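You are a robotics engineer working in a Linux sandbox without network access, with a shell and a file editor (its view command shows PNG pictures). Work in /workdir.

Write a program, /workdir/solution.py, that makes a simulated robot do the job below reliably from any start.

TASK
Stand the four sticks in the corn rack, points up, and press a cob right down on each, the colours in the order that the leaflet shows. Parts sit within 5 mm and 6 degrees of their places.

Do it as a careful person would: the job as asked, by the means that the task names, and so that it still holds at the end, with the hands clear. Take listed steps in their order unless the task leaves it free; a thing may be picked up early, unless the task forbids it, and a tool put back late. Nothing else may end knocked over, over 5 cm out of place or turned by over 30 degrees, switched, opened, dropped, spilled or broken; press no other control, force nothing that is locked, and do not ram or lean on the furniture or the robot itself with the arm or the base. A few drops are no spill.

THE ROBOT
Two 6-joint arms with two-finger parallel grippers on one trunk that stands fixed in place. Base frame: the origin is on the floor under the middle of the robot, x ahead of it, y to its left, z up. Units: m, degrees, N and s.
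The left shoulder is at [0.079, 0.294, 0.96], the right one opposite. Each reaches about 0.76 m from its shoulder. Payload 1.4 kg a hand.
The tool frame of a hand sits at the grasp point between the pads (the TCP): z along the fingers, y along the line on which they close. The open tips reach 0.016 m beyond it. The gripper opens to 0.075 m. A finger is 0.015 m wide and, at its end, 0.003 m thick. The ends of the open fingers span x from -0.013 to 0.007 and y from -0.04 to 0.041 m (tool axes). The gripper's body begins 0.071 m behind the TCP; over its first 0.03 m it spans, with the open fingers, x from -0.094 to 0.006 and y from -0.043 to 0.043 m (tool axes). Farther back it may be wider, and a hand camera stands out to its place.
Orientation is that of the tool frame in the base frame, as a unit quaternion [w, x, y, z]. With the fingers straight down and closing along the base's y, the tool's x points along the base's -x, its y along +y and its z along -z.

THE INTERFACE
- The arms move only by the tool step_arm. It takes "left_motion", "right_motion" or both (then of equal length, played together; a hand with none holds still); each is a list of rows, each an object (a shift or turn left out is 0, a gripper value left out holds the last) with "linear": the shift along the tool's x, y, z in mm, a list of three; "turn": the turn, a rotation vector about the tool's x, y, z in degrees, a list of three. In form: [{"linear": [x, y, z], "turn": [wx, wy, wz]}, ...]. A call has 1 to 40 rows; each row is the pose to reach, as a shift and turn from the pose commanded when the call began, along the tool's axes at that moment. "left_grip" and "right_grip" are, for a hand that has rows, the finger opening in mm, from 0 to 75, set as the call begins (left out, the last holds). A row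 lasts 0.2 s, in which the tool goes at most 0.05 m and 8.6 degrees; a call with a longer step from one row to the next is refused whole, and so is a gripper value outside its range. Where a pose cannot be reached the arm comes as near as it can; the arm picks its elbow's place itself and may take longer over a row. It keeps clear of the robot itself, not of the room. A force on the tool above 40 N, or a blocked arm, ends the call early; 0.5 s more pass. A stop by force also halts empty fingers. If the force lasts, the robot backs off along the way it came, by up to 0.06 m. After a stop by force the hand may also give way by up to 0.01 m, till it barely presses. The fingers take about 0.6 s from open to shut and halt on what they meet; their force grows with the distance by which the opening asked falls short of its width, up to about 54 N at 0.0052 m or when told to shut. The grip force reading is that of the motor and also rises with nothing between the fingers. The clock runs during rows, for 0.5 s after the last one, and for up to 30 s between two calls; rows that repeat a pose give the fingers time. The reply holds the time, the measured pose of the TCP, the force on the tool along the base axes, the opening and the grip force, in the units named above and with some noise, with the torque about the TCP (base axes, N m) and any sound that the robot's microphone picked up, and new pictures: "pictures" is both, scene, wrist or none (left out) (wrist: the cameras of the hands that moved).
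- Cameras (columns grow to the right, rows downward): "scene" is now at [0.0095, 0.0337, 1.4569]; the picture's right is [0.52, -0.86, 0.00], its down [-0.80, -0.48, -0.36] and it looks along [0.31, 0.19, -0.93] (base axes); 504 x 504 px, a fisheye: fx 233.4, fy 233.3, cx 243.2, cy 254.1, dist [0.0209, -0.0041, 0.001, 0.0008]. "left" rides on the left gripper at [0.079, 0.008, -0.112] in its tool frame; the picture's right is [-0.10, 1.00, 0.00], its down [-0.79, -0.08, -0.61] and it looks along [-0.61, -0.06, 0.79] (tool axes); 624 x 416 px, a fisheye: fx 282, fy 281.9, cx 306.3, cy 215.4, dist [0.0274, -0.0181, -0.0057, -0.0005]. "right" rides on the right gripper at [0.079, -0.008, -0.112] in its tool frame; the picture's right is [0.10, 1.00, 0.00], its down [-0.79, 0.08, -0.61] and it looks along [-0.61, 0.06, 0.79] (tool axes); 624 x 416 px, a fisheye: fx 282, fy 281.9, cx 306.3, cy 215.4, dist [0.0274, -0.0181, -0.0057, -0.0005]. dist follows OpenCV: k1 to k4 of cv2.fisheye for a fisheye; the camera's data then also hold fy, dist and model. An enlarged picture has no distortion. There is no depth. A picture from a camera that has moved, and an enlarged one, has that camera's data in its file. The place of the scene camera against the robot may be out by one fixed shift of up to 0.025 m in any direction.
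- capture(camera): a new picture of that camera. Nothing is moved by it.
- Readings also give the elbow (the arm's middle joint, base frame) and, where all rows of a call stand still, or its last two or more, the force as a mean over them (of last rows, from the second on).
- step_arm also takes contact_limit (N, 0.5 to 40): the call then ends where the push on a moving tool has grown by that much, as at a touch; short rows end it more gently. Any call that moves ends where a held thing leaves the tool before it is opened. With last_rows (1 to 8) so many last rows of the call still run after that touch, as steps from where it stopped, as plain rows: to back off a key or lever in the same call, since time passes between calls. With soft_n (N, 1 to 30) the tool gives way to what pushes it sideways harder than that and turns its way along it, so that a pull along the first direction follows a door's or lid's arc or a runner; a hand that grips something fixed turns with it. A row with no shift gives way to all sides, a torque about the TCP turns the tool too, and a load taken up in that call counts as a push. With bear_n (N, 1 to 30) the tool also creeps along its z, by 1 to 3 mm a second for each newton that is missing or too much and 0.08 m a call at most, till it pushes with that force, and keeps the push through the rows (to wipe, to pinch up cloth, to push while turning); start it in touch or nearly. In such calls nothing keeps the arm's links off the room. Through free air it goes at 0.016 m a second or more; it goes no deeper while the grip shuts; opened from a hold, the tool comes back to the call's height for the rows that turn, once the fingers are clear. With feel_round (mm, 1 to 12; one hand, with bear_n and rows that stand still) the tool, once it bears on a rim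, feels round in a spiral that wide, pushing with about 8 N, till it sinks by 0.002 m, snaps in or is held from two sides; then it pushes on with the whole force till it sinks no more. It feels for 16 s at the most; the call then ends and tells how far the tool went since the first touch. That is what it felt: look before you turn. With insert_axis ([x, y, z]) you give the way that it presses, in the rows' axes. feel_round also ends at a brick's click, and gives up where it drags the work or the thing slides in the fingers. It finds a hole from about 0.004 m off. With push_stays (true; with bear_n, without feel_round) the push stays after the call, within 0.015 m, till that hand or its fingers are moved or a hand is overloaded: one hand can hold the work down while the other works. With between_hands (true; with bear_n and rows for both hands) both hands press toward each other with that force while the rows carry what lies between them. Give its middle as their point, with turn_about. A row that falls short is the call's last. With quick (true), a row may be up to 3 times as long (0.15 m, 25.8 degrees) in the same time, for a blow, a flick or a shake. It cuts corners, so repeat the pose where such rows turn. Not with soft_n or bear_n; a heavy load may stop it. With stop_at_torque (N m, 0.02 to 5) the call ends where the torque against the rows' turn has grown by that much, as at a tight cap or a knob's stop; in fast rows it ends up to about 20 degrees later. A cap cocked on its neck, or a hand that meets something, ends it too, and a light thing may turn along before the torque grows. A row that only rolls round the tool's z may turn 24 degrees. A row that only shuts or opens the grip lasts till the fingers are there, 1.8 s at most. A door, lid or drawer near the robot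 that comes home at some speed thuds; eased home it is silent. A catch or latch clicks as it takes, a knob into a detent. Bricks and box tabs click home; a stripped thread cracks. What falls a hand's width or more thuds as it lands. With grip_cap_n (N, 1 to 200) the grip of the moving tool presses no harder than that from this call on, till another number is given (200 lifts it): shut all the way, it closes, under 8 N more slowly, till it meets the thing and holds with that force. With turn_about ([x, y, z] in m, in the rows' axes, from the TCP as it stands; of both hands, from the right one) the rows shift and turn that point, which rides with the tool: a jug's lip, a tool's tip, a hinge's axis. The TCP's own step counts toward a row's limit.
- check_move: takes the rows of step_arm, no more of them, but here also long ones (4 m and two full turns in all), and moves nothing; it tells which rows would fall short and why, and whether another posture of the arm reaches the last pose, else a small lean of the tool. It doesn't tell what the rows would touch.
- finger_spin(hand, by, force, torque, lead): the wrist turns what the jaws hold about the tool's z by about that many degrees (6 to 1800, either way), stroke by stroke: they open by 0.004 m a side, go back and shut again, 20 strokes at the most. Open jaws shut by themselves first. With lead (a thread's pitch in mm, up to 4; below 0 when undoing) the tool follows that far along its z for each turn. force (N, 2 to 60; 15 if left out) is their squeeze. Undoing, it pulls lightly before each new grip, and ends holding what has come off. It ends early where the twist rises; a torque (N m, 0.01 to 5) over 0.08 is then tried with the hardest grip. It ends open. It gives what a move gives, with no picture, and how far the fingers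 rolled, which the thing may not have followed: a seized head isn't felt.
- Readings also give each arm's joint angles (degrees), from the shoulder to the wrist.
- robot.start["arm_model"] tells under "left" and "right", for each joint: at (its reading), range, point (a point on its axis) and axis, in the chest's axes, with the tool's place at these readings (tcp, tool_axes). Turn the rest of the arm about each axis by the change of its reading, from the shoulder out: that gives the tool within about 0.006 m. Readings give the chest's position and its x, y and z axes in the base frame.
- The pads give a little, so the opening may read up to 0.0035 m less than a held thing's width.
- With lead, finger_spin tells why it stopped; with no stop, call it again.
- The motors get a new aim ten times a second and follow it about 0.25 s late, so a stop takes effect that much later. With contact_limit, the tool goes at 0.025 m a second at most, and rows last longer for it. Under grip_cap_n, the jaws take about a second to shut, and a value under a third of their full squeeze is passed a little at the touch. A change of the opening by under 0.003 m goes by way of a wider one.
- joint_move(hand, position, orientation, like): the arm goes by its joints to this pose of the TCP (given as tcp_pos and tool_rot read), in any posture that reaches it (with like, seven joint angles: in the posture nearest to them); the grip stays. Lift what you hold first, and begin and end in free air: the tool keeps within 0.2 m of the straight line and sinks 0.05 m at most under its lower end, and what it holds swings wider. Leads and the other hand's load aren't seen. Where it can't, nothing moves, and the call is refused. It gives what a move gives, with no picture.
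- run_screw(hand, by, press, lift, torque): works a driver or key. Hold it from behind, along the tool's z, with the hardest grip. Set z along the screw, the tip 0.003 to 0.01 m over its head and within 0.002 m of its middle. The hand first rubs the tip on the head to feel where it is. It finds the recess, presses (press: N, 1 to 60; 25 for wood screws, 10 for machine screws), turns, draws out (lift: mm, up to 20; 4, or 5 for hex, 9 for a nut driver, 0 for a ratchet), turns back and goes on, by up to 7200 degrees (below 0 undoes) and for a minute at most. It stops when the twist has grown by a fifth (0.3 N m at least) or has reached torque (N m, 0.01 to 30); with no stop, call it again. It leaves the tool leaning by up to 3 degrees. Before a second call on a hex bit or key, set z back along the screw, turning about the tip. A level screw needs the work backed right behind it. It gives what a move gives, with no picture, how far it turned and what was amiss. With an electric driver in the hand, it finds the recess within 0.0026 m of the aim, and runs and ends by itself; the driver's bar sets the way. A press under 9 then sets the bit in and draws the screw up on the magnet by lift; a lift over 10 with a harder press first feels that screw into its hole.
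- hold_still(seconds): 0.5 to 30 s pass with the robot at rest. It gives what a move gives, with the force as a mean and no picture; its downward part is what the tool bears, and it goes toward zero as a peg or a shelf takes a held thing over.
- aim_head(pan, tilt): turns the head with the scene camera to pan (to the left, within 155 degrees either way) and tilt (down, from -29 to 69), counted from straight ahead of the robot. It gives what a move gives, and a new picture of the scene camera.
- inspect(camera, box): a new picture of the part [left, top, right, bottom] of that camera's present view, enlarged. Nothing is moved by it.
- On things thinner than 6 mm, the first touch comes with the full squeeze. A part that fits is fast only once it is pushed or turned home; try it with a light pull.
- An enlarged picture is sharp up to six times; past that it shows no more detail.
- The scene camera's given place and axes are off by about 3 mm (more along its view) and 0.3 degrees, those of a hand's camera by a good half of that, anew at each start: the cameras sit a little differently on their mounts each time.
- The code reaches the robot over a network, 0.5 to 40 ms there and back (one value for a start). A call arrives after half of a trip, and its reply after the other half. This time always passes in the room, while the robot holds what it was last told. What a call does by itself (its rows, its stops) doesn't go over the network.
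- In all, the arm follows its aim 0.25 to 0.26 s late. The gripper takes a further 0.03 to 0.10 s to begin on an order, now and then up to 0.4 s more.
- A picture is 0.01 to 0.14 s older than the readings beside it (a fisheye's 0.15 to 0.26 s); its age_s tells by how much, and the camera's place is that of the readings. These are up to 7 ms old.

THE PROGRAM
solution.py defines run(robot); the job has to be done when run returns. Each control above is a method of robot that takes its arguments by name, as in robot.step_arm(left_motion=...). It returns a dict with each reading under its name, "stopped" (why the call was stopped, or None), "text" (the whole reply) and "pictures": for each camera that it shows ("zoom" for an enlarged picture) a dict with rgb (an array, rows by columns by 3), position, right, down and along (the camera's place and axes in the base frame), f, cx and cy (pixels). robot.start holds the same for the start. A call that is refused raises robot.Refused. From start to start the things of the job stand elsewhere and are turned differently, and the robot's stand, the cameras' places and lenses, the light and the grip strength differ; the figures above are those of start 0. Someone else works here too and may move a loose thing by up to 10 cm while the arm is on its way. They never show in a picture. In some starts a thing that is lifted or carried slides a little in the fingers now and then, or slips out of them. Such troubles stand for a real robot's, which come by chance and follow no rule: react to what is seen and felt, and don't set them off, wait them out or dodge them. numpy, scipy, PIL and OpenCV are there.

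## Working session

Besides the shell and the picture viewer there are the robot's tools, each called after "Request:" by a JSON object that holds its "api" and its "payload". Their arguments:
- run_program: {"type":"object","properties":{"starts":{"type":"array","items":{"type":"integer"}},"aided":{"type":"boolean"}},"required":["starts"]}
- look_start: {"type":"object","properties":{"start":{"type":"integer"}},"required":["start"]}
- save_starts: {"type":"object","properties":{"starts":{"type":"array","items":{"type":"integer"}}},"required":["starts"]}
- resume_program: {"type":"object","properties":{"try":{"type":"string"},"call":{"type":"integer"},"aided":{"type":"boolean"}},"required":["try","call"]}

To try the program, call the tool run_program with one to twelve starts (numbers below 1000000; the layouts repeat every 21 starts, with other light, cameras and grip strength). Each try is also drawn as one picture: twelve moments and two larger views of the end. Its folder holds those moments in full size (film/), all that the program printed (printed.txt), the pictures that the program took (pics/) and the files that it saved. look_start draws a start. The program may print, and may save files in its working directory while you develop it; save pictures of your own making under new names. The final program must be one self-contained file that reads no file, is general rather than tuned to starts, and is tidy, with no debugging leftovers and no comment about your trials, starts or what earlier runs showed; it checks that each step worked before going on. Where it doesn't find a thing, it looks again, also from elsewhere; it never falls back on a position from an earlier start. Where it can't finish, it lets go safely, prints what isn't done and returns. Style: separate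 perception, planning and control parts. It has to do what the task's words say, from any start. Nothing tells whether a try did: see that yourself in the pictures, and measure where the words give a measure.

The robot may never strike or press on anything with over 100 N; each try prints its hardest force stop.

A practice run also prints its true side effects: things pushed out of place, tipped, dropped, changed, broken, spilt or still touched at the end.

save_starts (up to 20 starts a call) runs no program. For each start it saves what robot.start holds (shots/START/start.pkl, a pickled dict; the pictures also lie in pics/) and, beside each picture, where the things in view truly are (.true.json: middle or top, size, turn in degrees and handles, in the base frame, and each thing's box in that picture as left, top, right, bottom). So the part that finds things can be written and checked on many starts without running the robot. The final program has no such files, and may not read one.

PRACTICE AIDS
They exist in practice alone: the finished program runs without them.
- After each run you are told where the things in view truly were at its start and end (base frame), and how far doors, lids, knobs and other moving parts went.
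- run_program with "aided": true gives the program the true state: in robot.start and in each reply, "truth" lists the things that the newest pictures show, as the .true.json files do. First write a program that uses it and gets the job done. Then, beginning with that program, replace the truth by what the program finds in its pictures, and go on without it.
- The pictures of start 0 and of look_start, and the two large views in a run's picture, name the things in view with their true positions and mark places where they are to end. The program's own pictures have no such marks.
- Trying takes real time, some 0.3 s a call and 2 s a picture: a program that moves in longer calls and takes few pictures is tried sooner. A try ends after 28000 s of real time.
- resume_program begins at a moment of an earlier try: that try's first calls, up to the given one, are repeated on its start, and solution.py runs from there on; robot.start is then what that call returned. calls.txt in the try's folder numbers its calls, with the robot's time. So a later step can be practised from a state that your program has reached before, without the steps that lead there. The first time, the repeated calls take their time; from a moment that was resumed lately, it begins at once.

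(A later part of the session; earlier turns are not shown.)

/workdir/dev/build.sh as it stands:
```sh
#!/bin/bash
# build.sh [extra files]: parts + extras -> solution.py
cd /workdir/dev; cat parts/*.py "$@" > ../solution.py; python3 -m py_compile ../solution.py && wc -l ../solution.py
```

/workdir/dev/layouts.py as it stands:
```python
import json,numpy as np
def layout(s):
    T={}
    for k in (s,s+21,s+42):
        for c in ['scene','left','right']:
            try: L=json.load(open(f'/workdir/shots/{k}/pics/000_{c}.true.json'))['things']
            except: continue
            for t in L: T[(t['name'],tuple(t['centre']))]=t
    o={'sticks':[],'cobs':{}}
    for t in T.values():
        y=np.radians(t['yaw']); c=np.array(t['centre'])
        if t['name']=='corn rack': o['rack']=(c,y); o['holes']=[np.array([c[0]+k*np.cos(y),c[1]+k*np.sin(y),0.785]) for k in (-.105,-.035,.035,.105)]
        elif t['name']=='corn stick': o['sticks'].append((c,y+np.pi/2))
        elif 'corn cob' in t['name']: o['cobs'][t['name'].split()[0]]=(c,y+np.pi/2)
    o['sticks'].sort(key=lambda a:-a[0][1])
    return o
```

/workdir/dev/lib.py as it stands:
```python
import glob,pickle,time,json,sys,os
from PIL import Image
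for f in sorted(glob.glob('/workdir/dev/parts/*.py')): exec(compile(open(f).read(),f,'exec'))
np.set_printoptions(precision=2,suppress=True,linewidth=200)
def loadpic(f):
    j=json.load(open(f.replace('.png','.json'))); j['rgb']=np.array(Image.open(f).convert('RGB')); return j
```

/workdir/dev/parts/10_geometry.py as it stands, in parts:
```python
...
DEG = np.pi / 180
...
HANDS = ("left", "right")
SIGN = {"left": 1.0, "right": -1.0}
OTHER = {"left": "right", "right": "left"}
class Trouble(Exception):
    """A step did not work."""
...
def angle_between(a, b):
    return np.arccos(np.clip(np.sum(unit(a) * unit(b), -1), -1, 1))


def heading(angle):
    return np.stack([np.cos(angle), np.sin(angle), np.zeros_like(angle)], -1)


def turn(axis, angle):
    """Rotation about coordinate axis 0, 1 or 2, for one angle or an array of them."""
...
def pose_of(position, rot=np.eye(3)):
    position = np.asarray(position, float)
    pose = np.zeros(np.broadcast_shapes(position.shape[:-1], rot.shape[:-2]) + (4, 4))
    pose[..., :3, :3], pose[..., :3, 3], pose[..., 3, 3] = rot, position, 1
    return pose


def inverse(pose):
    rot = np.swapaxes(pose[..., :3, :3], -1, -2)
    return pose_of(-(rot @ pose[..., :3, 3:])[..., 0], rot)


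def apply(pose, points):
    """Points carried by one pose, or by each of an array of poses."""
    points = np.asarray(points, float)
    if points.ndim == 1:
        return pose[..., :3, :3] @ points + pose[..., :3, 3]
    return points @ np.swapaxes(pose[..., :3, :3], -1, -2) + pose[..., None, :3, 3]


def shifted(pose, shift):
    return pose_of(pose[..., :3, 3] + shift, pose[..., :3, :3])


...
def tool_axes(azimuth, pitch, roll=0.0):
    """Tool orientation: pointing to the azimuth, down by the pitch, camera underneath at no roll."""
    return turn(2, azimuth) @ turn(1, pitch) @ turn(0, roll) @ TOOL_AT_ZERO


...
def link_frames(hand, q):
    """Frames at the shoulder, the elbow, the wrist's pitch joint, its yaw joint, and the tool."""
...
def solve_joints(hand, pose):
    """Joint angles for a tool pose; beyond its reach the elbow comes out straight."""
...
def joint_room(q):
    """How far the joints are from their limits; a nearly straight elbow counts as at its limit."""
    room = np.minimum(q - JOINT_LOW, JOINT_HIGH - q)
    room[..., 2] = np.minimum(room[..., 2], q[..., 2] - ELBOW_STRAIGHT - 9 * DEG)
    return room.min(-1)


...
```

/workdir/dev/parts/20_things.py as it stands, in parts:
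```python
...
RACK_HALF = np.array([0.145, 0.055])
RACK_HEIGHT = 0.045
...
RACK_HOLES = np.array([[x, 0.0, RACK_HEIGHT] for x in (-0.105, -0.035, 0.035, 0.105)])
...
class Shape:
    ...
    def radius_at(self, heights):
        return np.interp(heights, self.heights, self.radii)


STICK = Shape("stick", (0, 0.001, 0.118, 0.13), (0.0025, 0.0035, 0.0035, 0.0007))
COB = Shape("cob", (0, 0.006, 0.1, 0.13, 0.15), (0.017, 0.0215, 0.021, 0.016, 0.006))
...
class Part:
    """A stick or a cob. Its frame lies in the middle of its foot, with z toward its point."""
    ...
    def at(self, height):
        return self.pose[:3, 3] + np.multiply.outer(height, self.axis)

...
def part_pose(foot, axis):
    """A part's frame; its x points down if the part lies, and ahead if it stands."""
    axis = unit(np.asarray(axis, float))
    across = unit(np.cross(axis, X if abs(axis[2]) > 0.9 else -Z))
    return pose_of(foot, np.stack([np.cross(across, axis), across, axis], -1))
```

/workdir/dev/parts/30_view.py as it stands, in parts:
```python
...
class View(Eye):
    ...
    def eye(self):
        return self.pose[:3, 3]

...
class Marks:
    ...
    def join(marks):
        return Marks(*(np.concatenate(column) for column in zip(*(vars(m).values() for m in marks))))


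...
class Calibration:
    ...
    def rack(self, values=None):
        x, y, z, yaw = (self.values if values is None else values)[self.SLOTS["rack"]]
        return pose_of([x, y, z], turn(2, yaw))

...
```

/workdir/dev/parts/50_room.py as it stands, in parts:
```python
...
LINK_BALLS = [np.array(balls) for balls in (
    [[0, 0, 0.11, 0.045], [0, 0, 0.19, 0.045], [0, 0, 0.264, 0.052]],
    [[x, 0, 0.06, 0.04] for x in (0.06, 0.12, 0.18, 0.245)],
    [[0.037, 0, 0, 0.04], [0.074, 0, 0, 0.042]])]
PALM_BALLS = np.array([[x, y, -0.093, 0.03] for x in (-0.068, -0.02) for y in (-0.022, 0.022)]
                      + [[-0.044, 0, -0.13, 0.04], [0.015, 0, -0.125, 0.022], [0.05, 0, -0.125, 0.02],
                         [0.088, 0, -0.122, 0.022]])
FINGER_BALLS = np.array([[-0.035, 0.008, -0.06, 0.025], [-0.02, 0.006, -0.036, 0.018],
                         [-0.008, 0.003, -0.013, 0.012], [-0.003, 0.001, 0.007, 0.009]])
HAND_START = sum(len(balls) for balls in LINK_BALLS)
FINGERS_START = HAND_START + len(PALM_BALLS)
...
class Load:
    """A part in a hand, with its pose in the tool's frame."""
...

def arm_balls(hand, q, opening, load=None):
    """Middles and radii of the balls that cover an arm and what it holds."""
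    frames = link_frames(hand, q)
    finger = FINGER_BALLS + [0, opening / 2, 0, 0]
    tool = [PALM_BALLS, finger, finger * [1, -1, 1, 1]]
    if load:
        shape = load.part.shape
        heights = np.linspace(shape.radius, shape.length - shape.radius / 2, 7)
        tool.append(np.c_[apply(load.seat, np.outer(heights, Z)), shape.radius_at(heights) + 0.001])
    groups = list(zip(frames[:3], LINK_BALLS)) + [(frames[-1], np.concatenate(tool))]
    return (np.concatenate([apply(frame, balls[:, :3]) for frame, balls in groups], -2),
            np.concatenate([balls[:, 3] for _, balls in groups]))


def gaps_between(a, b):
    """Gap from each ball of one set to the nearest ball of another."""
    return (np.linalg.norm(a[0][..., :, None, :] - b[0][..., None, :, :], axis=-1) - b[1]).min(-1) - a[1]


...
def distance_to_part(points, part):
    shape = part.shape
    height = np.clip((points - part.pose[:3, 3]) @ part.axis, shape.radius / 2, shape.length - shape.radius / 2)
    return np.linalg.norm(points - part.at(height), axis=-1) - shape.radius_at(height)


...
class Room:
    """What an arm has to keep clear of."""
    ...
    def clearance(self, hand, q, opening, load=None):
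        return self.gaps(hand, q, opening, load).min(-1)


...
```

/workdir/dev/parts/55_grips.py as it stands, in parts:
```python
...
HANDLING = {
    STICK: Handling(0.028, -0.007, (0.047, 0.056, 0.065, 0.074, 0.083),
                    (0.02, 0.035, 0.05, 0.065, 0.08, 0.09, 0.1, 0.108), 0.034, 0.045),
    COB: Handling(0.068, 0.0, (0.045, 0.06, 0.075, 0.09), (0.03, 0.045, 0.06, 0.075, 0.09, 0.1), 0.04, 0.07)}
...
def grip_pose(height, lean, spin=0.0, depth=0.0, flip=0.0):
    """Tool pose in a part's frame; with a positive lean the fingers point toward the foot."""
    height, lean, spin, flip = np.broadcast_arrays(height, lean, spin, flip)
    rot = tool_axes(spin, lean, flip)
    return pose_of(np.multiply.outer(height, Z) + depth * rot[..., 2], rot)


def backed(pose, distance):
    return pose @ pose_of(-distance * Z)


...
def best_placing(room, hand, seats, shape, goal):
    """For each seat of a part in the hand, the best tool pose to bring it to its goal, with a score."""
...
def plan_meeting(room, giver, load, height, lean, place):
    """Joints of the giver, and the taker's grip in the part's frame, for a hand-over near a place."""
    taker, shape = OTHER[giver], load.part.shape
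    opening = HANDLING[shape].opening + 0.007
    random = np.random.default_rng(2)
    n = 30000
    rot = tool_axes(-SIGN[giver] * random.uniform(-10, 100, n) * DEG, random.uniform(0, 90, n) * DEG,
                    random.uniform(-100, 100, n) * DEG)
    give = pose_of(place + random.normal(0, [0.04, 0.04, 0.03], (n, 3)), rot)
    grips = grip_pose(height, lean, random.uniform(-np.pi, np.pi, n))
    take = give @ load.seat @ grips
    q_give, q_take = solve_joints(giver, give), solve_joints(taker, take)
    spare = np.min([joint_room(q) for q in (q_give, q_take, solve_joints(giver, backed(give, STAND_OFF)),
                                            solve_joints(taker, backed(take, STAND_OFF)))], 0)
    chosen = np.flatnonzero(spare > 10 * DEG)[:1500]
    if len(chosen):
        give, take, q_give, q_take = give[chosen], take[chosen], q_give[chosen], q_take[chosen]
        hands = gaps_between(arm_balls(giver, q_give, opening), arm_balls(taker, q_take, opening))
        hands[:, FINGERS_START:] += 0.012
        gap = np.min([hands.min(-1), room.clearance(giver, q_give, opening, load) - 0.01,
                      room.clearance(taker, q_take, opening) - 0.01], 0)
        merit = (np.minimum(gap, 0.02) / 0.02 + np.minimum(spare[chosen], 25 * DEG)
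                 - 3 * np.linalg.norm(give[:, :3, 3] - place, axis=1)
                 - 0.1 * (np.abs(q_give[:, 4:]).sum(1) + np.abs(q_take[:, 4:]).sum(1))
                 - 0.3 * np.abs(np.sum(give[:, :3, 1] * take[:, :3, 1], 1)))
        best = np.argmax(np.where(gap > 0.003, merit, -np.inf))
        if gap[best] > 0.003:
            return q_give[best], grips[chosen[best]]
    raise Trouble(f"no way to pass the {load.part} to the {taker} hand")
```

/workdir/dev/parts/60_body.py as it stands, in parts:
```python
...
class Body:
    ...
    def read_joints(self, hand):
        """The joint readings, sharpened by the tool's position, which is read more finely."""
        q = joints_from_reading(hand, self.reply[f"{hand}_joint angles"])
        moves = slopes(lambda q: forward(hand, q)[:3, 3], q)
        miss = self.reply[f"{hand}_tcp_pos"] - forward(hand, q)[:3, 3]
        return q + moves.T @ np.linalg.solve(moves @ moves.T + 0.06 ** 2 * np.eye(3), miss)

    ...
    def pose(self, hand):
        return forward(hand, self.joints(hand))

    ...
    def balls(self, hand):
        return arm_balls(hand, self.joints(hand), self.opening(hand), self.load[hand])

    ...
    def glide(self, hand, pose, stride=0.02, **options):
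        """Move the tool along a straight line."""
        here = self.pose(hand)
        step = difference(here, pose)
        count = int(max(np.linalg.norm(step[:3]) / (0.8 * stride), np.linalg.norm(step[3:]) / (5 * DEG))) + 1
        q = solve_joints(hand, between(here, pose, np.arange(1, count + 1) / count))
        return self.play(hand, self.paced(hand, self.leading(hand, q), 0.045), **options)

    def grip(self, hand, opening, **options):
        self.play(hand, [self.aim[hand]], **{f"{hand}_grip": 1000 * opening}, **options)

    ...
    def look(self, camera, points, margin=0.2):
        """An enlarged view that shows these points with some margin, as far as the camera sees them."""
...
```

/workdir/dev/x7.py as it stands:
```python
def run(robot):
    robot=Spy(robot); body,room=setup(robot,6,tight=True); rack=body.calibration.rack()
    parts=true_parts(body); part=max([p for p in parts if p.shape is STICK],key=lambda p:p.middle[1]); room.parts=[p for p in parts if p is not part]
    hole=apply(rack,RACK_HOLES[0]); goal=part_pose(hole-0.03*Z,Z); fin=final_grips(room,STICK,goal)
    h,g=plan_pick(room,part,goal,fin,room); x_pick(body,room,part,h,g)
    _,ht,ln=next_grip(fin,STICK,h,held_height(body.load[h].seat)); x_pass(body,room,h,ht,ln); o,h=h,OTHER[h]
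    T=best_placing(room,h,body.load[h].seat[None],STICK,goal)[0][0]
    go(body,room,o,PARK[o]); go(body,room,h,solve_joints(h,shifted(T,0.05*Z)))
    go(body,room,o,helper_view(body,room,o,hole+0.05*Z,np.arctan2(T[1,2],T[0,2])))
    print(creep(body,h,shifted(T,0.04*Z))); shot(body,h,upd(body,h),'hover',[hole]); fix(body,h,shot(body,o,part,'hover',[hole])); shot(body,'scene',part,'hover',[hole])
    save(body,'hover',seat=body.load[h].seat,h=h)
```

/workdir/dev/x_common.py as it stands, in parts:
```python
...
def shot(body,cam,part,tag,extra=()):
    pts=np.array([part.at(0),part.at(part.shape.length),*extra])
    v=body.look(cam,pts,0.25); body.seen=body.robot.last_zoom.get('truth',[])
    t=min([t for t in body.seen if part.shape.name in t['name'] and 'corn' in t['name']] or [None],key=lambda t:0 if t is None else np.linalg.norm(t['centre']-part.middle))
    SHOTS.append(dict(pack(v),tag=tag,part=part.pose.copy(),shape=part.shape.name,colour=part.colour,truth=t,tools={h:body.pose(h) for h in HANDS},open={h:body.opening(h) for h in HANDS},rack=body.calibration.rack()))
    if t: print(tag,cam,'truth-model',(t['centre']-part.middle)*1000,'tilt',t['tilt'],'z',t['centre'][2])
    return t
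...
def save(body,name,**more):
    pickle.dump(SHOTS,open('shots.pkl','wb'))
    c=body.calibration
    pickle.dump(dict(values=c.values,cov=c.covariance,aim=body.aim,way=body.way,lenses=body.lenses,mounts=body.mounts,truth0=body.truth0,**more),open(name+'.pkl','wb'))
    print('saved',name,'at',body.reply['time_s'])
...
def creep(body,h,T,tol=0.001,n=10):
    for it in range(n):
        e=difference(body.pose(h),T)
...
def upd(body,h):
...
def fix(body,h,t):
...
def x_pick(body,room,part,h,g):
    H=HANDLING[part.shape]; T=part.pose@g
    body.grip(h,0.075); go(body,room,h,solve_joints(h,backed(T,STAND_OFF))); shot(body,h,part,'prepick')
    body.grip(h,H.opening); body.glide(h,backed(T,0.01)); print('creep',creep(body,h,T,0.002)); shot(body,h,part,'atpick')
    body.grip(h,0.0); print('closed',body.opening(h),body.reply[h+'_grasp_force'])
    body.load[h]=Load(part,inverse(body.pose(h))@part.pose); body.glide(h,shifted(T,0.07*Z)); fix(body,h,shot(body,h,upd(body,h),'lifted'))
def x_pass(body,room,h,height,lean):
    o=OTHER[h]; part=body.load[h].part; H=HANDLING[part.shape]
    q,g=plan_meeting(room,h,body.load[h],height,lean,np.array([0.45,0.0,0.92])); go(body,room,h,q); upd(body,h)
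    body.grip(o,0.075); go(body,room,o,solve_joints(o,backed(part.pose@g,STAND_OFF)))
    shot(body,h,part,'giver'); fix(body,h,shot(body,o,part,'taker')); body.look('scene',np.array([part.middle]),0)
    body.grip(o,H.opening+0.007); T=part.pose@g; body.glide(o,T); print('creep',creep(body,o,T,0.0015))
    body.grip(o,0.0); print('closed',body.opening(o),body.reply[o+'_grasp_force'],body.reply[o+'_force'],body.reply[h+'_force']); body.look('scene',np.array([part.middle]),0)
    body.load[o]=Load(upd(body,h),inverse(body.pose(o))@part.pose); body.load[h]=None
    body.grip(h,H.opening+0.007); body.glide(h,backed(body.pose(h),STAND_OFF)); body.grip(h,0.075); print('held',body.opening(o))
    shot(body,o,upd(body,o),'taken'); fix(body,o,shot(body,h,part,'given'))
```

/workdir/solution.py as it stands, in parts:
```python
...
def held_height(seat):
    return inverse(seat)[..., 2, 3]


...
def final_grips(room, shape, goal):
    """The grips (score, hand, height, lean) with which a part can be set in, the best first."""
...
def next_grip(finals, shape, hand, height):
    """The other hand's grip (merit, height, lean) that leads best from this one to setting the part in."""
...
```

View /workdir/pics/m1.png

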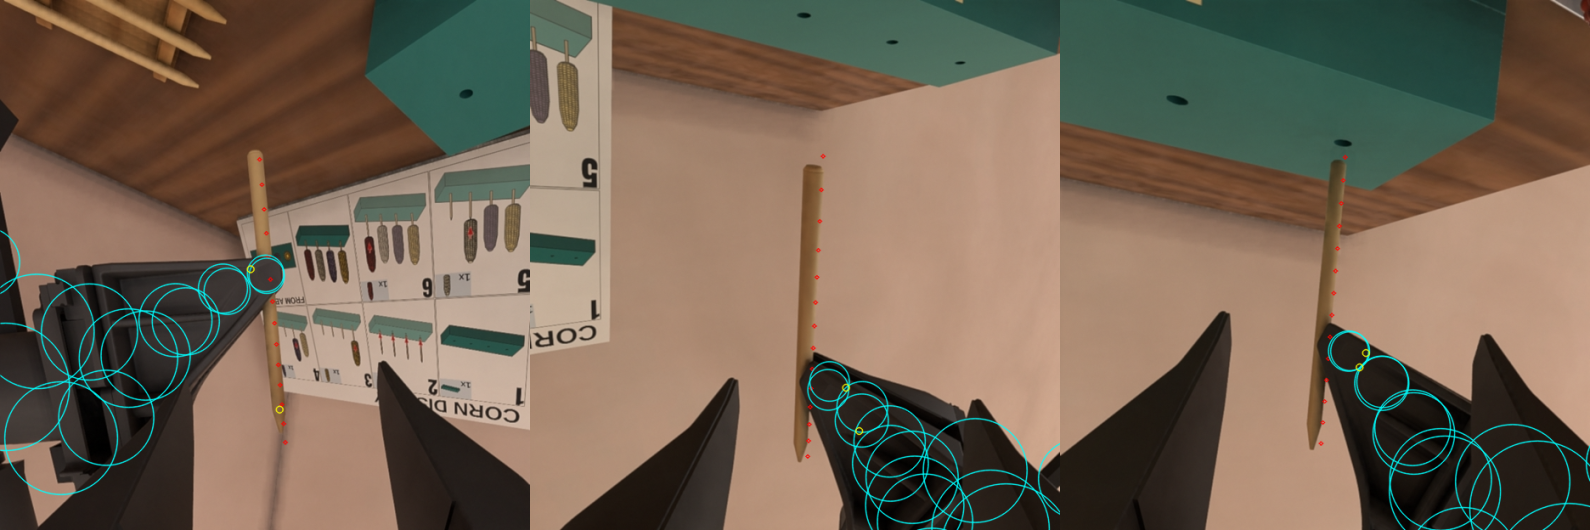

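```bash
cd /workdir/dev; python3 - <<'E'
s=open('parts/50_room.py').read()
a=s.index('FINGER_BALLS = '); b=s.index('HAND_START')
s=s[:a]+'''FINGER_BALLS = np.array([[x, y, z, radius] for xs, y, z, radius in (
    ((-0.01, -0.04, -0.068), 0.014, -0.06, 0.017), ((-0.008, -0.03, -0.052), 0.012, -0.042, 0.015),
    ((-0.005, -0.031), 0.007, -0.023, 0.012), ((-0.002, -0.02), 0.003, -0.006, 0.009),
    ((-0.004,), 0.001, 0.008, 0.009)) for x in xs])
'''+s[b:]
open('parts/50_room.py','w').write(s)
s=open('parts/55_grips.py').read()
a=s.index('        hands = gaps_between('); b=s.index('        merit = (np.minimum(gap, 0.02)')
s=s[:a]+'''        shut = 2 * shape.radius
        gaps = [gaps_between(arm_balls(giver, q_give, a), arm_balls(taker, q_take, b)).min(-1)
                for a, b in ((shut, opening), (opening, shut))]
        gap = np.min(gaps + [room.clearance(giver, q_give, opening, load) - 0.01,
                             room.clearance(taker, q_take, opening) - 0.01], 0)
'''+s[b:]
s=s.replace("opening = HANDLING[shape].opening + 0.007","opening = HANDLING[shape].opening").replace("[:1500]","[:800]").replace("gap > 0.003","gap > 0.005").replace("gap[best] > 0.003","gap[best] > 0.005")
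s=s.replace("            return q_give[best], grips[chosen[best]]","            print('meet',gap[best],q_give[best]/DEG,q_take[best]/DEG,angle_between(give[best,:3,2],take[best,:3,2])/DEG)\n            return q_give[best], grips[chosen[best]]")
open('parts/55_grips.py','w').write(s)
s=open('x_common.py').read()
s=s.replace("H.opening+0.007","H.opening").replace("body.look('scene',np.array([part.middle]),0)\n    body.grip(o,H","0\n    body.grip(o,H")
s=s.replace("fix(body,o,shot(body,h,part,'given'))","fix(body,o,shot(body,h,part,'given')); print('tcp in part',inverse(body.load[o].seat)[:3,3]*1000)")
s+='''
def probe(body,h,part,tag=''):
    r=body.robot.inspect(camera='right' if h=='left' else 'left',box=[206,40,406,240])
    t=min([t for t in r['truth'] if part.shape.name in t['name'] and 'corn' in t['name']] or [None],key=lambda t:0 if t is None else np.linalg.norm(t['centre']-part.middle))
    return t and (t['centre'],t['tilt'])
'''
open('x_common.py','w').write(s)
E
python3 t_plan.py 9 18
cat >> x7.py <<'E'
    for z in [0.036,0.033,0.03,0.027,0.024,0.02,0.015,0.01,0.005,0,-0.005,-0.01,-0.015,-0.02]:
        T=best_placing(room,h,body.load[h].seat[None],STICK,goal)[0][0]; G=shifted(T,z*Z)
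        c=creep(body,h,G,0.001,8 if z>0.03 else 3)
        print('%.3f'%z,c,'model',(upd(body,h).at(0)-hole)*1000,'F',body.reply[h+'_force'],(body.aim[h]-body.read_joints(h))/DEG,probe(body,h,part) if round(z*1000)%10 in(0,3) else '')
        if (upd(body,h).at(0)-hole)[2]-(z-0.03)>0.006: break
    print(probe(body,h,part)); body.grip(h,0.03); body.glide(h,backed(body.pose(h),0.05)); print(probe(body,h,part)); shot(body,h,part,'stands'); shot(body,o,part,'stands')
    save(body,'stands')
E
./build.sh x_common.py x7.py
```

```text
meet 0.009919810669072108 [ 29.54  10.91  48.41 -50.45  15.68   9.03] [-32.67  13.37  14.11   0.65 -14.81  -8.14] 90.30389948253259
meet 0.00546472267051166 [ 17.52  30.5   22.09 -15.8   58.18  40.71] [-22.22  38.7   33.86 -59.72 -63.37 -64.47] 152.80737493094117
meet 0.02135655124829749 [ 28.95  26.87  39.   -58.1   30.05  -3.68] [-24.47  14.8   42.01 -41.51  -9.04 -47.65] 91.20122300482413
meet 0.02119374045163348 [-31.41  23.8   46.65 -60.76 -11.45 -42.52] [ 25.88  40.86 -26.72  50.33  18.66  28.59] 90.47897967764959
meet 0.021985672311291542 [-32.37  21.27  16.84   0.31 -17.93   0.21] [ 14.66  29.23  29.51 -36.23  42.12  67.69] 98.32077461218915
meet 0.02138808061248206 [-32.37  21.27  16.84   0.31 -17.93   0.21] [ 13.87  30.65  26.02 -31.64  46.51  65.71] 100.95424534526273
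9 7s r55/-6>l108/16(1.0) | no way to pass the stick to the left hand | no way to pass the stick to the right hand | no way to pass the stick to the left hand | r45/-42>l90/12(1.0) | l45/-42>r90/12(1.0) | l45/-42>r90/16(1.0) | l45/-42>r90/20(0.9)
meet 0.007367570427494096 [ 20.6   31.18  26.54 -29.54  67.83 -22.74] [-18.66  25.18  21.24 -10.49 -69.97  31.11] 157.9302876754547
meet 0.007367570427494096 [ 20.6   31.18  26.54 -29.54  67.83 -22.74] [-18.66  25.18  21.24 -10.49 -69.97  31.11] 157.9302876754547
meet 0.010989811512538503 [ 29.54  10.91  48.41 -50.45  15.68   9.03] [-32.54  15.22   8.56   8.47 -15.44  -7.  ] 90.73170935687291
meet 0.00825653889216626 [-15.62  38.98  34.63 -64.65 -38.11 -90.22] [ 23.6   38.88  12.34 -16.94  58.95  69.11] 134.80440444124218
meet 0.018544802299822902 [-33.7   22.18  42.53 -55.37  -8.43 -25.34] [ 17.4   25.    24.1  -27.48  40.87  40.7 ] 99.31917651864221
meet 0.02011295143978737 [-31.41  23.8   46.65 -60.76 -11.45 -42.52] [ 26.43  36.7  -19.19  43.16  16.44  30.2 ] 87.75023579045474
18 6s r46/-6>l90/28(1.0) | r46/-6>l90/28(1.0) | r46/-6>l100/20(1.0) | no way to pass the stick to the left hand | no way to pass the yellow cob to the left hand | l90/-12(0.8) | l45/-42>r90/0(0.8) | l45/-42>r90/8(1.0)
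1147 ../solution.py
```

Request:
{"api": "run_program", "payload": {"starts": [7], "aided": true}}

```text
start 7: the program crashed; ended at 94 s after 58 calls; force stops 0; side effects: corn stick0 is still touched; picture: runs/013_start7/film.png
truly, at the start (base frame, m): corn rack middle [0.582, 0.124, 0.762], turned -84.0 degrees; corn stick middle [0.408, -0.084, 0.759], turned -72.0 degrees; corn stick middle [0.419, -0.116, 0.759], turned -72.0 degrees; corn stick middle [0.429, -0.149, 0.759], turned -72.0 degrees; corn stick middle [0.439, -0.181, 0.759], turned -72.0 degrees; yellow corn cob middle [0.396, 0.182, 0.765], turned -89.0 degrees; purple corn cob middle [0.394, 0.336, 0.765], turned -89.0 degrees; white corn cob middle [0.397, 0.105, 0.765], turned -89.0 degrees; red corn cob middle [0.395, 0.259, 0.765], turned -89.0 degrees; cob tray middle [0.395, 0.221, 0.747], turned -89.0 degrees; stick rest middle [0.421, -0.133, 0.748], turned -72.0 degrees
truly, at the end (base frame, m): corn rack middle [0.582, 0.124, 0.762], turned -84.0 degrees; corn stick middle [0.408, -0.086, 0.825], turned -72.0 degrees; corn stick middle [0.419, -0.116, 0.759], turned -72.0 degrees; corn stick middle [0.429, -0.149, 0.759], turned -72.0 degrees; corn stick middle [0.439, -0.181, 0.759], turned -72.0 degrees; yellow corn cob middle [0.396, 0.182, 0.765], turned -89.0 degrees; purple corn cob middle [0.394, 0.336, 0.765], turned -89.0 degrees; white corn cob middle [0.397, 0.105, 0.765], turned -89.0 degrees; red corn cob middle [0.395, 0.259, 0.765], turned -89.0 degrees; stick rest middle [0.421, -0.133, 0.748], turned -72.0 degrees; cob tray middle [0.395, 0.221, 0.747], turned -89.0 degrees; corn leaflet middle [0.809, -0.171, 0.873], turned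 -91.0 degrees
rack [580.42 124.12 739.5 ] -84.40551454532644 [0.582, 0.124, 0.762]
prepick right truth-model [ 0.  -0.  -0.5] tilt 90 z 0.759
creep (3, array([ 0.03, -0.34,  0.59]))
atpick right truth-model [ 0.  -0.  -0.5] tilt 90 z 0.759
closed 0.0057 53.2
lifted right truth-model [ 1.67 -0.77 -1.65] tilt 90 z 0.825
Traceback (most recent call last):
  File "solution.py", line 1135, in run
    _,ht,ln=next_grip(fin,STICK,h,held_height(body.load[h].seat)); x_pass(body,room,h,ht,ln); o,h=h,OTHER[h]
                                                                   ~~~~~~^^^^^^^^^^^^^^^^^^^
  File "solution.py", line 1117, in x_pass
    q,g=plan_meeting(room,h,body.load[h],height,lean,np.array([0.45,0.0,0.92])); go(body,room,h,q); upd(body,h)
        ~~~~~~~~~~~~^^^^^^^^^^^^^^^^^^^^^^^^^^^^^^^^^^^^^^^^^^^^^^^^^^^^^^^^^^^
  File "solution.py", line 902, in plan_meeting
    raise Trouble(f"no way to pass the {load.part} to the {taker} hand")
<run_path>.Trouble: no way to pass the stick to the left hand
```

```bash
cd /workdir/dev; cat ../runs/013_start7/printed.txt | head -30 | cut -c1-220
```

```text
rack [580.42 124.12 739.5 ] -84.40551454532644 [0.582, 0.124, 0.762]
prepick right truth-model [ 0.  -0.  -0.5] tilt 90 z 0.759
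creep (3, array([ 0.03, -0.34,  0.59]))
atpick right truth-model [ 0.  -0.  -0.5] tilt 90 z 0.759
closed 0.0057 53.2
lifted right truth-model [ 1.67 -0.77 -1.65] tilt 90 z 0.825
Traceback (most recent call last):
  File "solution.py", line 1135, in run
    _,ht,ln=next_grip(fin,STICK,h,held_height(body.load[h].seat)); x_pass(body,room,h,ht,ln); o,h=h,OTHER[h]
                                                                   ~~~~~~^^^^^^^^^^^^^^^^^^^
  File "solution.py", line 1117, in x_pass
    q,g=plan_meeting(room,h,body.load[h],height,lean,np.array([0.45,0.0,0.92])); go(body,room,h,q); upd(body,h)
        ~~~~~~~~~~~~^^^^^^^^^^^^^^^^^^^^^^^^^^^^^^^^^^^^^^^^^^^^^^^^^^^^^^^^^^^
  File "solution.py", line 902, in plan_meeting
    raise Trouble(f"no way to pass the {load.part} to the {taker} hand")
<run_path>.Trouble: no way to pass the stick to the left hand
```

```bash
cd /workdir/dev; python3 - <<'E'
exec(open('/workdir/dev/lib.py').read())
def hb(op):
    f=FINGER_BALLS+[0,op/2,0,0]; return np.concatenate([PALM_BALLS,f,f*[1,-1,1,1]])
def gap(g1,g2,shut,op):
    return min(gaps_between((apply(g1,hb(a)[:,:3]),hb(a)[:,3]),(apply(g2,hb(b)[:,:3]),hb(b)[:,3])).min() for a,b in((shut,op),(op,shut)))
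for shut,op,dep,rows in ((0.007,0.026,-0.007,[(0.035,0,28),(0.043,0,28),(0.053,0,28),(0.061,0,20),(0.043,-12,28),(0.053,-12,20),(0.045,-20,20),(0.045,-20,0)]),(0.044,0.066,0,[(0.045,0,20),(0.06,0,20),(0.045,-20,20),(0.06,-20,20),(0.045,-40,20),(0.03,-40,20)])):
  for dh,l1,l2 in rows:
    print(shut,dh,l1,l2,np.array([gap(grip_pose(0,l1*DEG,0,dep),grip_pose(dh,l2*DEG,a*DEG),shut,op) for a in range(60,181,15)])*1000)
E
```

```text
0.007 0.035 0 28 [-15.49  -8.47  -4.49  -5.35  -4.    -5.12  -5.03  -2.85  -0.94]
0.007 0.043 0 28 [-9.24 -3.85 -1.07 -1.78 -0.66 -1.6  -1.52  0.3   3.38]
0.007 0.053 0 28 [-2.69  3.01  6.07  5.55  6.37  5.68  5.74  7.1   9.49]
0.007 0.061 0 20 [-1.75  5.69  9.41 12.23 13.03 12.31 12.58 14.37 16.69]
0.007 0.043 -12 28 [ 5.57  9.15  7.75  6.88  7.51  6.93  7.29  8.74 10.12]
0.007 0.053 -12 20 [ 9.18 14.52 16.06 15.41 15.9  15.44 15.73 17.12 19.4 ]
0.007 0.045 -20 20 [12.32 15.12 14.16 13.88 14.3  13.94 14.   14.75 16.1 ]
0.007 0.045 -20 0 [ 0.91 10.16 14.45 15.23 16.33 16.9  17.07 17.84 19.14]
0.044 0.045 0 20 [-20.27 -26.41 -16.94 -15.91  -8.53  -3.12  -5.36  -4.89   0.21]
0.044 0.06 0 20 [-13.13 -12.25 -11.55  -4.31  -2.64  -2.06  -2.51   2.45  10.32]
0.044 0.045 -20 20 [ 2.55  3.75  4.73  6.41  7.69  6.26  5.18  7.9  12.84]
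0.044 0.06 -20 20 [16.07 16.39 17.11 18.09 18.65 17.14 18.95 21.46 25.37]
0.044 0.045 -40 20 [17.37 18.46 21.31 21.85 20.48 18.39 17.31 17.   18.72]
0.044 0.03 -40 20 [2.97 4.9  9.06 8.36 6.33 4.79 2.86 2.33 5.17]
```

```bash
cd /workdir/dev; python3 - <<'E'
s=open('parts/50_room.py').read()
a=s.index('def arm_balls'); b=s.index('def gaps_between')
s=s[:a]+'''def hand_balls(opening):
    finger = FINGER_BALLS + [0, opening / 2, 0, 0]
    return np.concatenate([PALM_BALLS, finger, finger * [1, -1, 1, 1]])


def carried(pose, balls):
    return apply(pose, balls[:, :3]), balls[:, 3]


def arm_balls(hand, q, opening, load=None):
    """Middles and radii of the balls that cover an arm and what it holds."""
    frames = link_frames(hand, q)
    tool = hand_balls(opening)
    if load:
        shape = load.part.shape
        heights = np.linspace(shape.radius, shape.length - shape.radius / 2, 7)
        tool = np.r_[tool, np.c_[apply(load.seat, np.outer(heights, Z)), shape.radius_at(heights) + 0.001]]
    middles, radii = zip(*map(carried, frames[:3] + frames[-1:], LINK_BALLS + [tool]))
    return np.concatenate(middles, -2), np.concatenate(radii)


'''+s[b:]
open('parts/50_room.py','w').write(s)
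E
cat > parts/55_grips.py <<'E'
# ======================================================================================
# Planning: grips and hand-overs
# ======================================================================================

@dataclass(frozen=True)
class Handling:
    """How a kind of part is taken and set in."""
    opening: float          # of the fingers, before they take it
    pick_depth: float       # how far the tool point goes past the axis of a lying part
    pick_heights: tuple     # distances from the foot at which it may be picked up...
    hold_heights: tuple     # ... or taken in the air
    travel: float           # from where it hovers down to its place


HANDLING = {
    STICK: Handling(0.026, -0.007, (0.047, 0.056, 0.065, 0.074, 0.081),
                    (0.018, 0.033, 0.048, 0.063, 0.078, 0.088, 0.098, 0.108), 0.045),
    COB: Handling(0.066, 0.0, (0.045, 0.06, 0.075, 0.09), (0.03, 0.045, 0.06, 0.075, 0.09, 0.102), 0.07)}
STAND_OFF = 0.06            # a hand comes to a part in a straight line from this far


def combinations(*choices):
    return [grid.ravel() for grid in np.meshgrid(*choices, indexing="ij")]


def grip_pose(height, lean, spin=0.0, depth=0.0, flip=0.0):
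    """Tool pose in a part's frame; with a positive lean the fingers point toward the foot."""
    height, lean, spin, flip = np.broadcast_arrays(height, lean, spin, flip)
    rot = tool_axes(spin, lean, flip)
    return pose_of(np.multiply.outer(height, Z) + depth * rot[..., 2], rot)


def spun(angle):
    return pose_of(np.zeros(3), turn(2, angle))


def backed(pose, distance):
    return pose @ pose_of(-distance * Z)


def comfort(room, hand, poses, opening):
    """How well an arm takes these poses: 1 with room to spare, below 0 if it cannot."""
    q = solve_joints(hand, poses)
    score = np.minimum(joint_room(q) / (10 * DEG), 1)
    reached = score > 0
    if reached.any():
        gaps = room.gaps(hand, q[reached], opening)
        gaps[:, FINGERS_START:] += 0.022      # the fingers are meant to come close
        score[reached] = np.minimum(score[reached], (gaps.min(-1) - 0.004) / 0.016)
    return score


def best_placing(room, hand, grips, shape, goal):
    """For each grip on a part, the best tool pose to bring the part to its goal, with a score."""
    poses = goal @ spun(np.arange(0, 360, 6) * DEG) @ grips[:, None]
    handling = HANDLING[shape]
    score = np.minimum(comfort(room, hand, poses, handling.opening),
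                       comfort(room, hand, shifted(poses, handling.travel * Z), handling.opening))
    score = np.minimum(score, 0.5 + comfort(room, hand, backed(poses, 0.04), handling.opening))
    ranking = score - 0.3 * np.abs(solve_joints(hand, poses)[..., 4])
    best = np.arange(len(grips)), ranking.argmax(1)
    return poses[best], score[best]


def hand_gaps(shape, giving, taking):
    """Least gap between two hands at these poses while one of them lets go and the other takes hold."""
    shut, opened = hand_balls(2 * shape.radius), hand_balls(HANDLING[shape].opening)
    return np.minimum(gaps_between(carried(giving, shut), carried(taking, opened)).min(-1),
                      gaps_between(carried(giving, opened), carried(taking, shut)).min(-1))


class Route:
    """Rates the ways from a grip on a part to its goal: directly, or by one or two hand-overs."""

    def __init__(self, room, shape, goal):
        self.room, self.shape, self.goal = room, shape, goal
        heights, leans = combinations(HANDLING[shape].hold_heights, np.array([-32, -16, 0, 8, 16, 22, 28, 36]) * DEG)
        grips = grip_pose(heights, leans)
        palm = carried(grips, PALM_BALLS)
        self.grips = grips[(distance_to_part(palm[0], Part(shape, np.eye(4))) - palm[1]).min(1) > 0.004]
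        self.merits = {hand: self.direct(hand, self.grips) for hand in HANDS}
        passing = self.passing(self.grips)
        self.merits = {hand: np.maximum(self.merits[hand], (passing + self.merits[OTHER[hand]]).max(1))
                       for hand in HANDS}

    def direct(self, hand, grips):
        """Merit of setting the part in with each of these grips."""
        _, score = best_placing(self.room, hand, grips, self.shape, self.goal)
        return np.where(score > 0, score - 6 * np.abs(grips[:, 2, 3] - 0.08), -np.inf)

    def passing(self, grips):
        """Merit, below 0, of passing the part from each of these grips to each of the standard ones."""
        facing = spun(110 * DEG - np.arctan2(grips[:, 1, 2], grips[:, 0, 2])) @ grips
        gaps = np.array([hand_gaps(self.shape, grip, self.grips) for grip in facing])
        off_middle = np.abs(self.grips[:, 2, 3] - self.shape.length / 2)
        return np.where(gaps > 0.007, 25 * np.minimum(gaps, 0.016) - 0.9 - 2 * off_middle, -np.inf)

    def onward(self, hand, grips):
        """Merit of each standard grip of the other hand as the next one after each of these."""
        return self.passing(grips) + self.merits[OTHER[hand]]


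def plan_pick(room, part, route):
    """The hand and the grip, in the part's frame, that serve best to pick a part up."""
    handling = HANDLING[part.shape]
    heights, leans, flips = combinations(handling.pick_heights, np.arange(-48, 37, 6) * DEG, (0, np.pi))
    spins = np.array([0, -10, 10, -20, 20]) * DEG
    grips = grip_pose(heights[:, None], leans[:, None], spins, handling.pick_depth, flips[:, None])
    best = (-np.inf, None, None)
    for hand in HANDS:
        score = np.minimum(comfort(room, hand, part.pose @ grips, handling.opening),
                           comfort(room, hand, backed(part.pose @ grips, STAND_OFF), handling.opening))
        score = np.where(score > 0, score - 0.5 * np.abs(leans[:, None]) - 2 * np.abs(spins), -np.inf)
        usable = np.flatnonzero(score.max(1) > -np.inf)
        if not len(usable):
            continue
        options = grips[usable, score[usable].argmax(1)]
        merit = score[usable].max(1) + np.maximum(route.direct(hand, options), route.onward(hand, options).max(1))
        if merit.max() > best[0]:
            best = (merit.max(), hand, options[merit.argmax()])
    if best[1] is None:
        raise Trouble(f"the {part} is out of reach")
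    return best[1:]


def plan_meeting(room, giver, load, grip, place):
    """Joints of the giver, and the taker's grip spun to suit, for a hand-over near a place; or None."""
    taker, shape = OTHER[giver], load.part.shape
    opening = HANDLING[shape].opening
    grips = spun(np.arange(0, 360, 5) * DEG) @ grip
    gaps = hand_gaps(shape, inverse(load.seat), grips)
    grips, gaps = grips[gaps > 0.006], gaps[gaps > 0.006]
    if not len(grips):
        return None
    random = np.random.default_rng(2)
    n = 20000
    which = random.integers(len(grips), size=n)
    rot = tool_axes(-SIGN[giver] * random.uniform(-10, 100, n) * DEG, random.uniform(-20, 90, n) * DEG,
                    random.uniform(-100, 100, n) * DEG)
    give = pose_of(place + random.normal(0, [0.04, 0.04, 0.03], (n, 3)), rot)
    take = give @ load.seat @ grips[which]
    q_give, q_take = solve_joints(giver, give), solve_joints(taker, take)
    spare = np.min([joint_room(q) for q in (q_give, q_take, solve_joints(giver, backed(give, STAND_OFF)),
                                            solve_joints(taker, backed(take, STAND_OFF)))], 0)
    merit = (np.minimum(gaps[which], 0.018) / 0.018 + np.minimum(spare, 25 * DEG)
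             - 3 * np.linalg.norm(give[:, :3, 3] - place, axis=1) - 3 * give[:, 2, 3]
             - 0.1 * (np.abs(q_give[:, 4:]).sum(1) + np.abs(q_take[:, 4:]).sum(1))
             - 0.3 * np.abs(np.sum(give[:, :3, 1] * take[:, :3, 1], 1)))
    chosen = np.flatnonzero(spare > 10 * DEG)
    chosen = chosen[np.argsort(-merit[chosen])][:600]
    links = [balls[..., :HAND_START, :] for balls in arm_balls(giver, q_give[chosen], opening)[:1]]
    clear = np.min([room.clearance(giver, q_give[chosen], opening, load),
                    room.clearance(taker, q_take[chosen], opening),
                    gaps_between((links[0], 0.05), arm_balls(taker, q_take[chosen], opening)).min(-1)], 0)
    chosen = chosen[clear > 0.025]
    return (q_give[chosen[0]], grips[which[chosen[0]]]) if len(chosen) else None


def plan_hand_over(room, giver, load, route, place):
    merits = route.onward(giver, inverse(load.seat)[None])[0]
    for k in np.argsort(-merits)[:8]:
        meeting = plan_meeting(room, giver, load, route.grips[k], place) if merits[k] > -np.inf else None
        if meeting:
            return meeting
    raise Trouble(f"no way to pass the {load.part} to the {OTHER[giver]} hand")


E
cat > t_plan.py <<'E'
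exec(open('/workdir/dev/lib.py').read())
from layouts import layout
DEPTH=0.03
def nm(h,g): return f'{h[0]}{g[2,3]*1000:.0f}/{np.arcsin(-g[2,2])/DEG:.0f}'
for s in map(int,sys.argv[1:]):
    L=layout(s); rack=pose_of([*L['rack'][0][:2],0.74],turn(2,L['rack'][1]))
    cobs={k:Part(COB,part_pose(c-0.075*heading(a),heading(a)),k) for k,(c,a) in L['cobs'].items()}
    sticks=[Part(STICK,part_pose(c-0.065*heading(a),heading(a))) for c,a in L['sticks']]
    parts=list(cobs.values())+sticks
    boxes=((rack@pose_of([0,0,RACK_HEIGHT/2]),np.r_[RACK_HALF,RACK_HEIGHT/2]),)
    out=[]; t=time.time()
    for i,p in enumerate(sticks+[cobs[k] for k in ('yellow','purple','white','red')]):
        goal=part_pose(apply(rack,RACK_HOLES[i%4])+(-DEPTH if i<4 else 0.04)*Z,Z)
        room=Room(sides=(-0.42,0.55),boxes=boxes,parts=[a for a in parts if a is not p]); proom=replace(room,parts=[a for a in room.parts if i<4 or a is not sticks[i-4]])
        R=Route(proom,p.shape,goal); txt=''
        try:
            h,g=plan_pick(room,p,R); txt=nm(h,g)
            for k in range(4):
                if R.direct(h,g[None])[0]>=R.onward(h,g[None]).max(): txt+='(%.1f)'%best_placing(proom,h,g[None],p.shape,goal)[1][0]; break
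                q,g2=plan_hand_over(room,h,Load(p,inverse(g)),R,np.array([0.45,0.0,0.92])); h=OTHER[h]; txt+=f'>[{hand_gaps(p.shape,g,g2)*1000:.0f}]'+nm(h,g2); g=g2
        except Trouble as e: txt+=' '+str(e)
        out.append(txt); p.pose=goal
    print(s,'%.0fs'%(time.time()-t),' | '.join(out))
E
python3 t_plan.py 7 6 3 9 10 18 20
```

```text
7 17s r45/-18>[17]l98/36(1.0) | l46/-6>[17]r78/28(1.0) | r45/-18>[17]l98/36(1.0) | r45/-18>[17]l98/36(1.0) | l75/-0(1.0) | l75/-0(1.0) | l75/-0(1.0) | l75/-0(1.0)
6 12s r45/-18>[17]l98/36(1.0) | r45/-18>[19]l98/22(1.0) | r45/-18>[18]l98/28(1.0) | r46/-6>[18]l108/16(0.8) | l90/-12(1.0) | l75/-0(1.0) | l45/-42>[23]r90/22(1.0) | l75/-6(1.0)
3 10s r45/-18>[19]l98/16(1.0) | r45/-18>[19]l98/22(1.0) | r46/-6>[18]l108/16(0.8) | r80/-12>[15]l33/-32>[35]r98/16(1.0) | r45/-42>[20]l90/22(1.0) | l75/-6(1.0) | r45/-42>[21]l90/8(1.0) | l90/-12(0.9)
9 11s r46/-6>[18]l108/16(1.0) | r80/-6>[17]l33/-32>[34]r98/22(0.9) | r65/-0>[18]l18/-32>[28]r78/28(1.0) | r65/-0>[18]l18/-32>[28]r78/28(1.0) | l45/-42>[18]r90/-0(1.0) | l90/-12(0.7) | l45/-42>[23]r90/22(1.0) | l45/-42>[23]r90/22(1.0)
10 11s r45/-18>[17]l98/36(1.0) | r45/-18>[18]l98/28(1.0) | r46/-6>[18]l108/16(0.9) | r80/-12>[29]l18/-32>[27]r78/36(1.0) | l45/-42>[22]r90/8(1.0) | l75/-0(1.0) | r90/-12(1.0) | l45/-42>[23]r90/22(1.0)
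18 11s r45/-18>[18]l98/28(1.0) | r45/-18>[18]l98/28(1.0) | r46/-6>[18]l108/16(1.0) | r79/-18>[18]l33/-32>[35]r98/16(1.0) | l90/-18(0.4) | l75/-6(1.0) | r45/-42>[21]l90/8(1.0) | l90/-12(0.8)
20 9s r45/-18>[18]l98/28(1.0) | r45/-18>[18]l98/28(1.0) | r45/-18>[19]l98/22(1.0) | l42/-42>[29]r98/16(1.0) | l90/-12(1.0) | l90/-12(1.0) | r45/-42>[18]l90/-0(1.0) | l90/-12(1.0)
```

```bash
cd /workdir/dev; python3 - <<'E'
s=open('x_common.py').read()
s=s.replace("def x_pass(body,room,h,height,lean):","def x_pass(body,room,h,route):").replace("q,g=plan_meeting(room,h,body.load[h],height,lean,np.array([0.45,0.0,0.92]))","q,g=plan_hand_over(room,h,body.load[h],route,np.array([0.45,0.0,0.92]))")
open('x_common.py','w').write(s)
s=open('x7.py').read()
s=s.replace("fin=final_grips(room,STICK,goal)","route=Route(room,STICK,goal)").replace("plan_pick(room,part,goal,fin,room)","plan_pick(room,part,route)").replace("_,ht,ln=next_grip(fin,STICK,h,held_height(body.load[h].seat)); x_pass(body,room,h,ht,ln)","x_pass(body,room,h,route)").replace("body.load[h].seat[None]","inverse(body.load[h].seat)[None]")
open('x7.py','w').write(s)
E
./build.sh x_common.py x7.py
```

```text
1172 ../solution.py
```

Request:
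{"api": "run_program", "payload": {"starts": [7], "aided": true}}

```text
start 7: the program ran to its end; ended at 164 s after 133 calls; force stops 0; side effects: none; picture: runs/014_start7/film.png
truly, at the start (base frame, m): corn rack middle [0.582, 0.124, 0.762], turned -84.0 degrees; corn stick middle [0.408, -0.084, 0.759], turned -72.0 degrees; corn stick middle [0.419, -0.116, 0.759], turned -72.0 degrees; corn stick middle [0.429, -0.149, 0.759], turned -72.0 degrees; corn stick middle [0.439, -0.181, 0.759], turned -72.0 degrees; yellow corn cob middle [0.396, 0.182, 0.765], turned -89.0 degrees; purple corn cob middle [0.394, 0.336, 0.765], turned -89.0 degrees; white corn cob middle [0.397, 0.105, 0.765], turned -89.0 degrees; red corn cob middle [0.395, 0.259, 0.765], turned -89.0 degrees; cob tray middle [0.395, 0.221, 0.747], turned -89.0 degrees; stick rest middle [0.421, -0.133, 0.748], turned -72.0 degrees
truly, at the end (base frame, m): corn rack middle [0.582, 0.124, 0.762], turned -84.0 degrees; corn stick middle [0.571, 0.229, 0.812], turned -16.0 degrees; corn stick middle [0.419, -0.116, 0.759], turned -72.0 degrees; corn stick middle [0.429, -0.149, 0.759], turned -72.0 degrees; corn stick middle [0.439, -0.181, 0.759], turned -72.0 degrees; yellow corn cob middle [0.396, 0.182, 0.765], turned -89.0 degrees; purple corn cob middle [0.394, 0.336, 0.765], turned -89.0 degrees; white corn cob middle [0.397, 0.105, 0.765], turned -89.0 degrees; red corn cob middle [0.395, 0.259, 0.765], turned -89.0 degrees; cob tray middle [0.395, 0.221, 0.747], turned -89.0 degrees; stick rest middle [0.421, -0.133, 0.748], turned -72.0 degrees; corn leaflet middle [0.809, -0.171, 0.873], turned -91.0 degrees
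ght truth-model [ 0.67  0.21 -0.24] tilt 43 z 0.892
tcp in part [-4.36 -1.02 99.12]
helper 570 0.2424488681458179 11.637303668994905 83.39676868984506
(4, array([-0.44, -0.32,  0.15]))
hover left truth-model [ 1.21 -8.   -1.31] tilt 1 z 0.858
hover right truth-model [ 1.21 -8.   -1.31] tilt 1 z 0.858
hover scene truth-model [0. 0. 0.] tilt 1 z 0.858
saved hover at 136.6
0.036 (2, array([ 0.23,  0.59, -0.76])) model [ 0.16 -0.2   5.72] F [1.3, 0.3, 2.7] [ 0.23  0.79  0.56 -1.18 -0.33  0.13] 
0.033 (1, array([ 0.03, -0.01,  0.06])) model [0.07 0.42 3.04] F [-2.2, 0.2, 2.1] [ 0.28  0.85  0.31 -0.89 -0.54  0.04] ([0.57, 0.228, 0.852], 1)
0.030 (1, array([ 0.37,  0.01, -0.55])) model [ 0.62  0.34 -0.04] F [-1.6, -0.4, 1.7] [ 0.35  0.67  0.46 -0.93 -0.75 -0.05] ([0.57, 0.228, 0.85], 1)
0.027 (2, array([ 0.6 , -0.16, -0.32])) model [ 0.71 -0.35 -2.69] F [3.0, -1.6, 1.1] [-0.15  0.71  0.65 -1.03  0.36 -0.21] 
0.024 (1, array([ 0.45, -0.22,  0.05])) model [ 0.34  0.03 -5.6 ] F [0.4, 0.5, 1.9] [-0.19  0.71  0.56 -0.88  0.41 -0.19] 
0.020 (2, array([-1.27,  0.17, -1.34])) model [  0.22  -0.34 -11.82] F [1.4, -0.3, 1.4] [-0.26  0.24  0.47 -0.31  0.72 -0.2 ] ([0.57, 0.23, 0.838], 1)
0.015 (2, array([1.19, 0.25, 1.11])) model [  0.31  -0.21 -13.38] F [-1.8, 0.0, 1.1] [-0.17  1.07 -0.12  0.15  0.68 -0.21] 
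0.010 (2, array([-0.25,  0.29, -0.42])) model [  0.08  -0.21 -20.45] F [-3.1, 0.7, 0.8] [ 0.1   0.79 -0.04  0.19  0.06  0.15] ([0.57, 0.23, 0.829], 1)
0.005 (2, array([ 0.05, -0.2 , -0.2 ])) model [  0.08   0.4  -25.09] F [-1.8, -0.3, 1.6] [ 0.1   0.84  0.51 -0.62 -0.28  0.15] 
0.000 (1, array([ 0.84, -0.29,  0.27])) model [  0.47   0.23 -29.16] F [-0.6, -0.5, 2.5] [ 0.02  0.85  0.38 -0.39 -0.11  0.06] ([0.57, 0.229, 0.821], 1)
-0.005 (2, array([-0.18,  0.2 , -0.6 ])) model [  0.68  -0.19 -35.49] F [0.8, 0.3, 2.5] [ 0.03  0.83  0.26 -0.06 -0.05 -0.02] 
-0.010 (2, array([2.18, 0.56, 0.48])) model [  1.49  -0.53 -37.95] F [-3.4, 0.5, 2.8] [ 0.04  1.26  0.09  0.48  0.01 -0.18] ([0.571, 0.229, 0.812], 1)
-0.015 (2, array([6.21, 1.25, 1.56])) model [  3.5   -1.71 -39.  ] F [-3.6, -0.5, 8.1] [ 0.11  2.75  0.46  0.3   0.02 -0.14] 
-0.020 (2, array([10.76,  0.8 ,  0.42])) model [  8.66  -1.75 -40.81] F [-10.0, 1.5, 13.4] [ 0.15  4.26  1.14  2.1   0.03 -0.2 ] ([0.575, 0.228, 0.812], 3)
([0.575, 0.228, 0.812], 3)
([0.571, 0.229, 0.812], 2)
stands left truth-model [-5.84  1.95  3.27] tilt 2 z 0.812
stands right truth-model [-5.84  1.95  3.27] tilt 2 z 0.812
saved stands at 163.9
```

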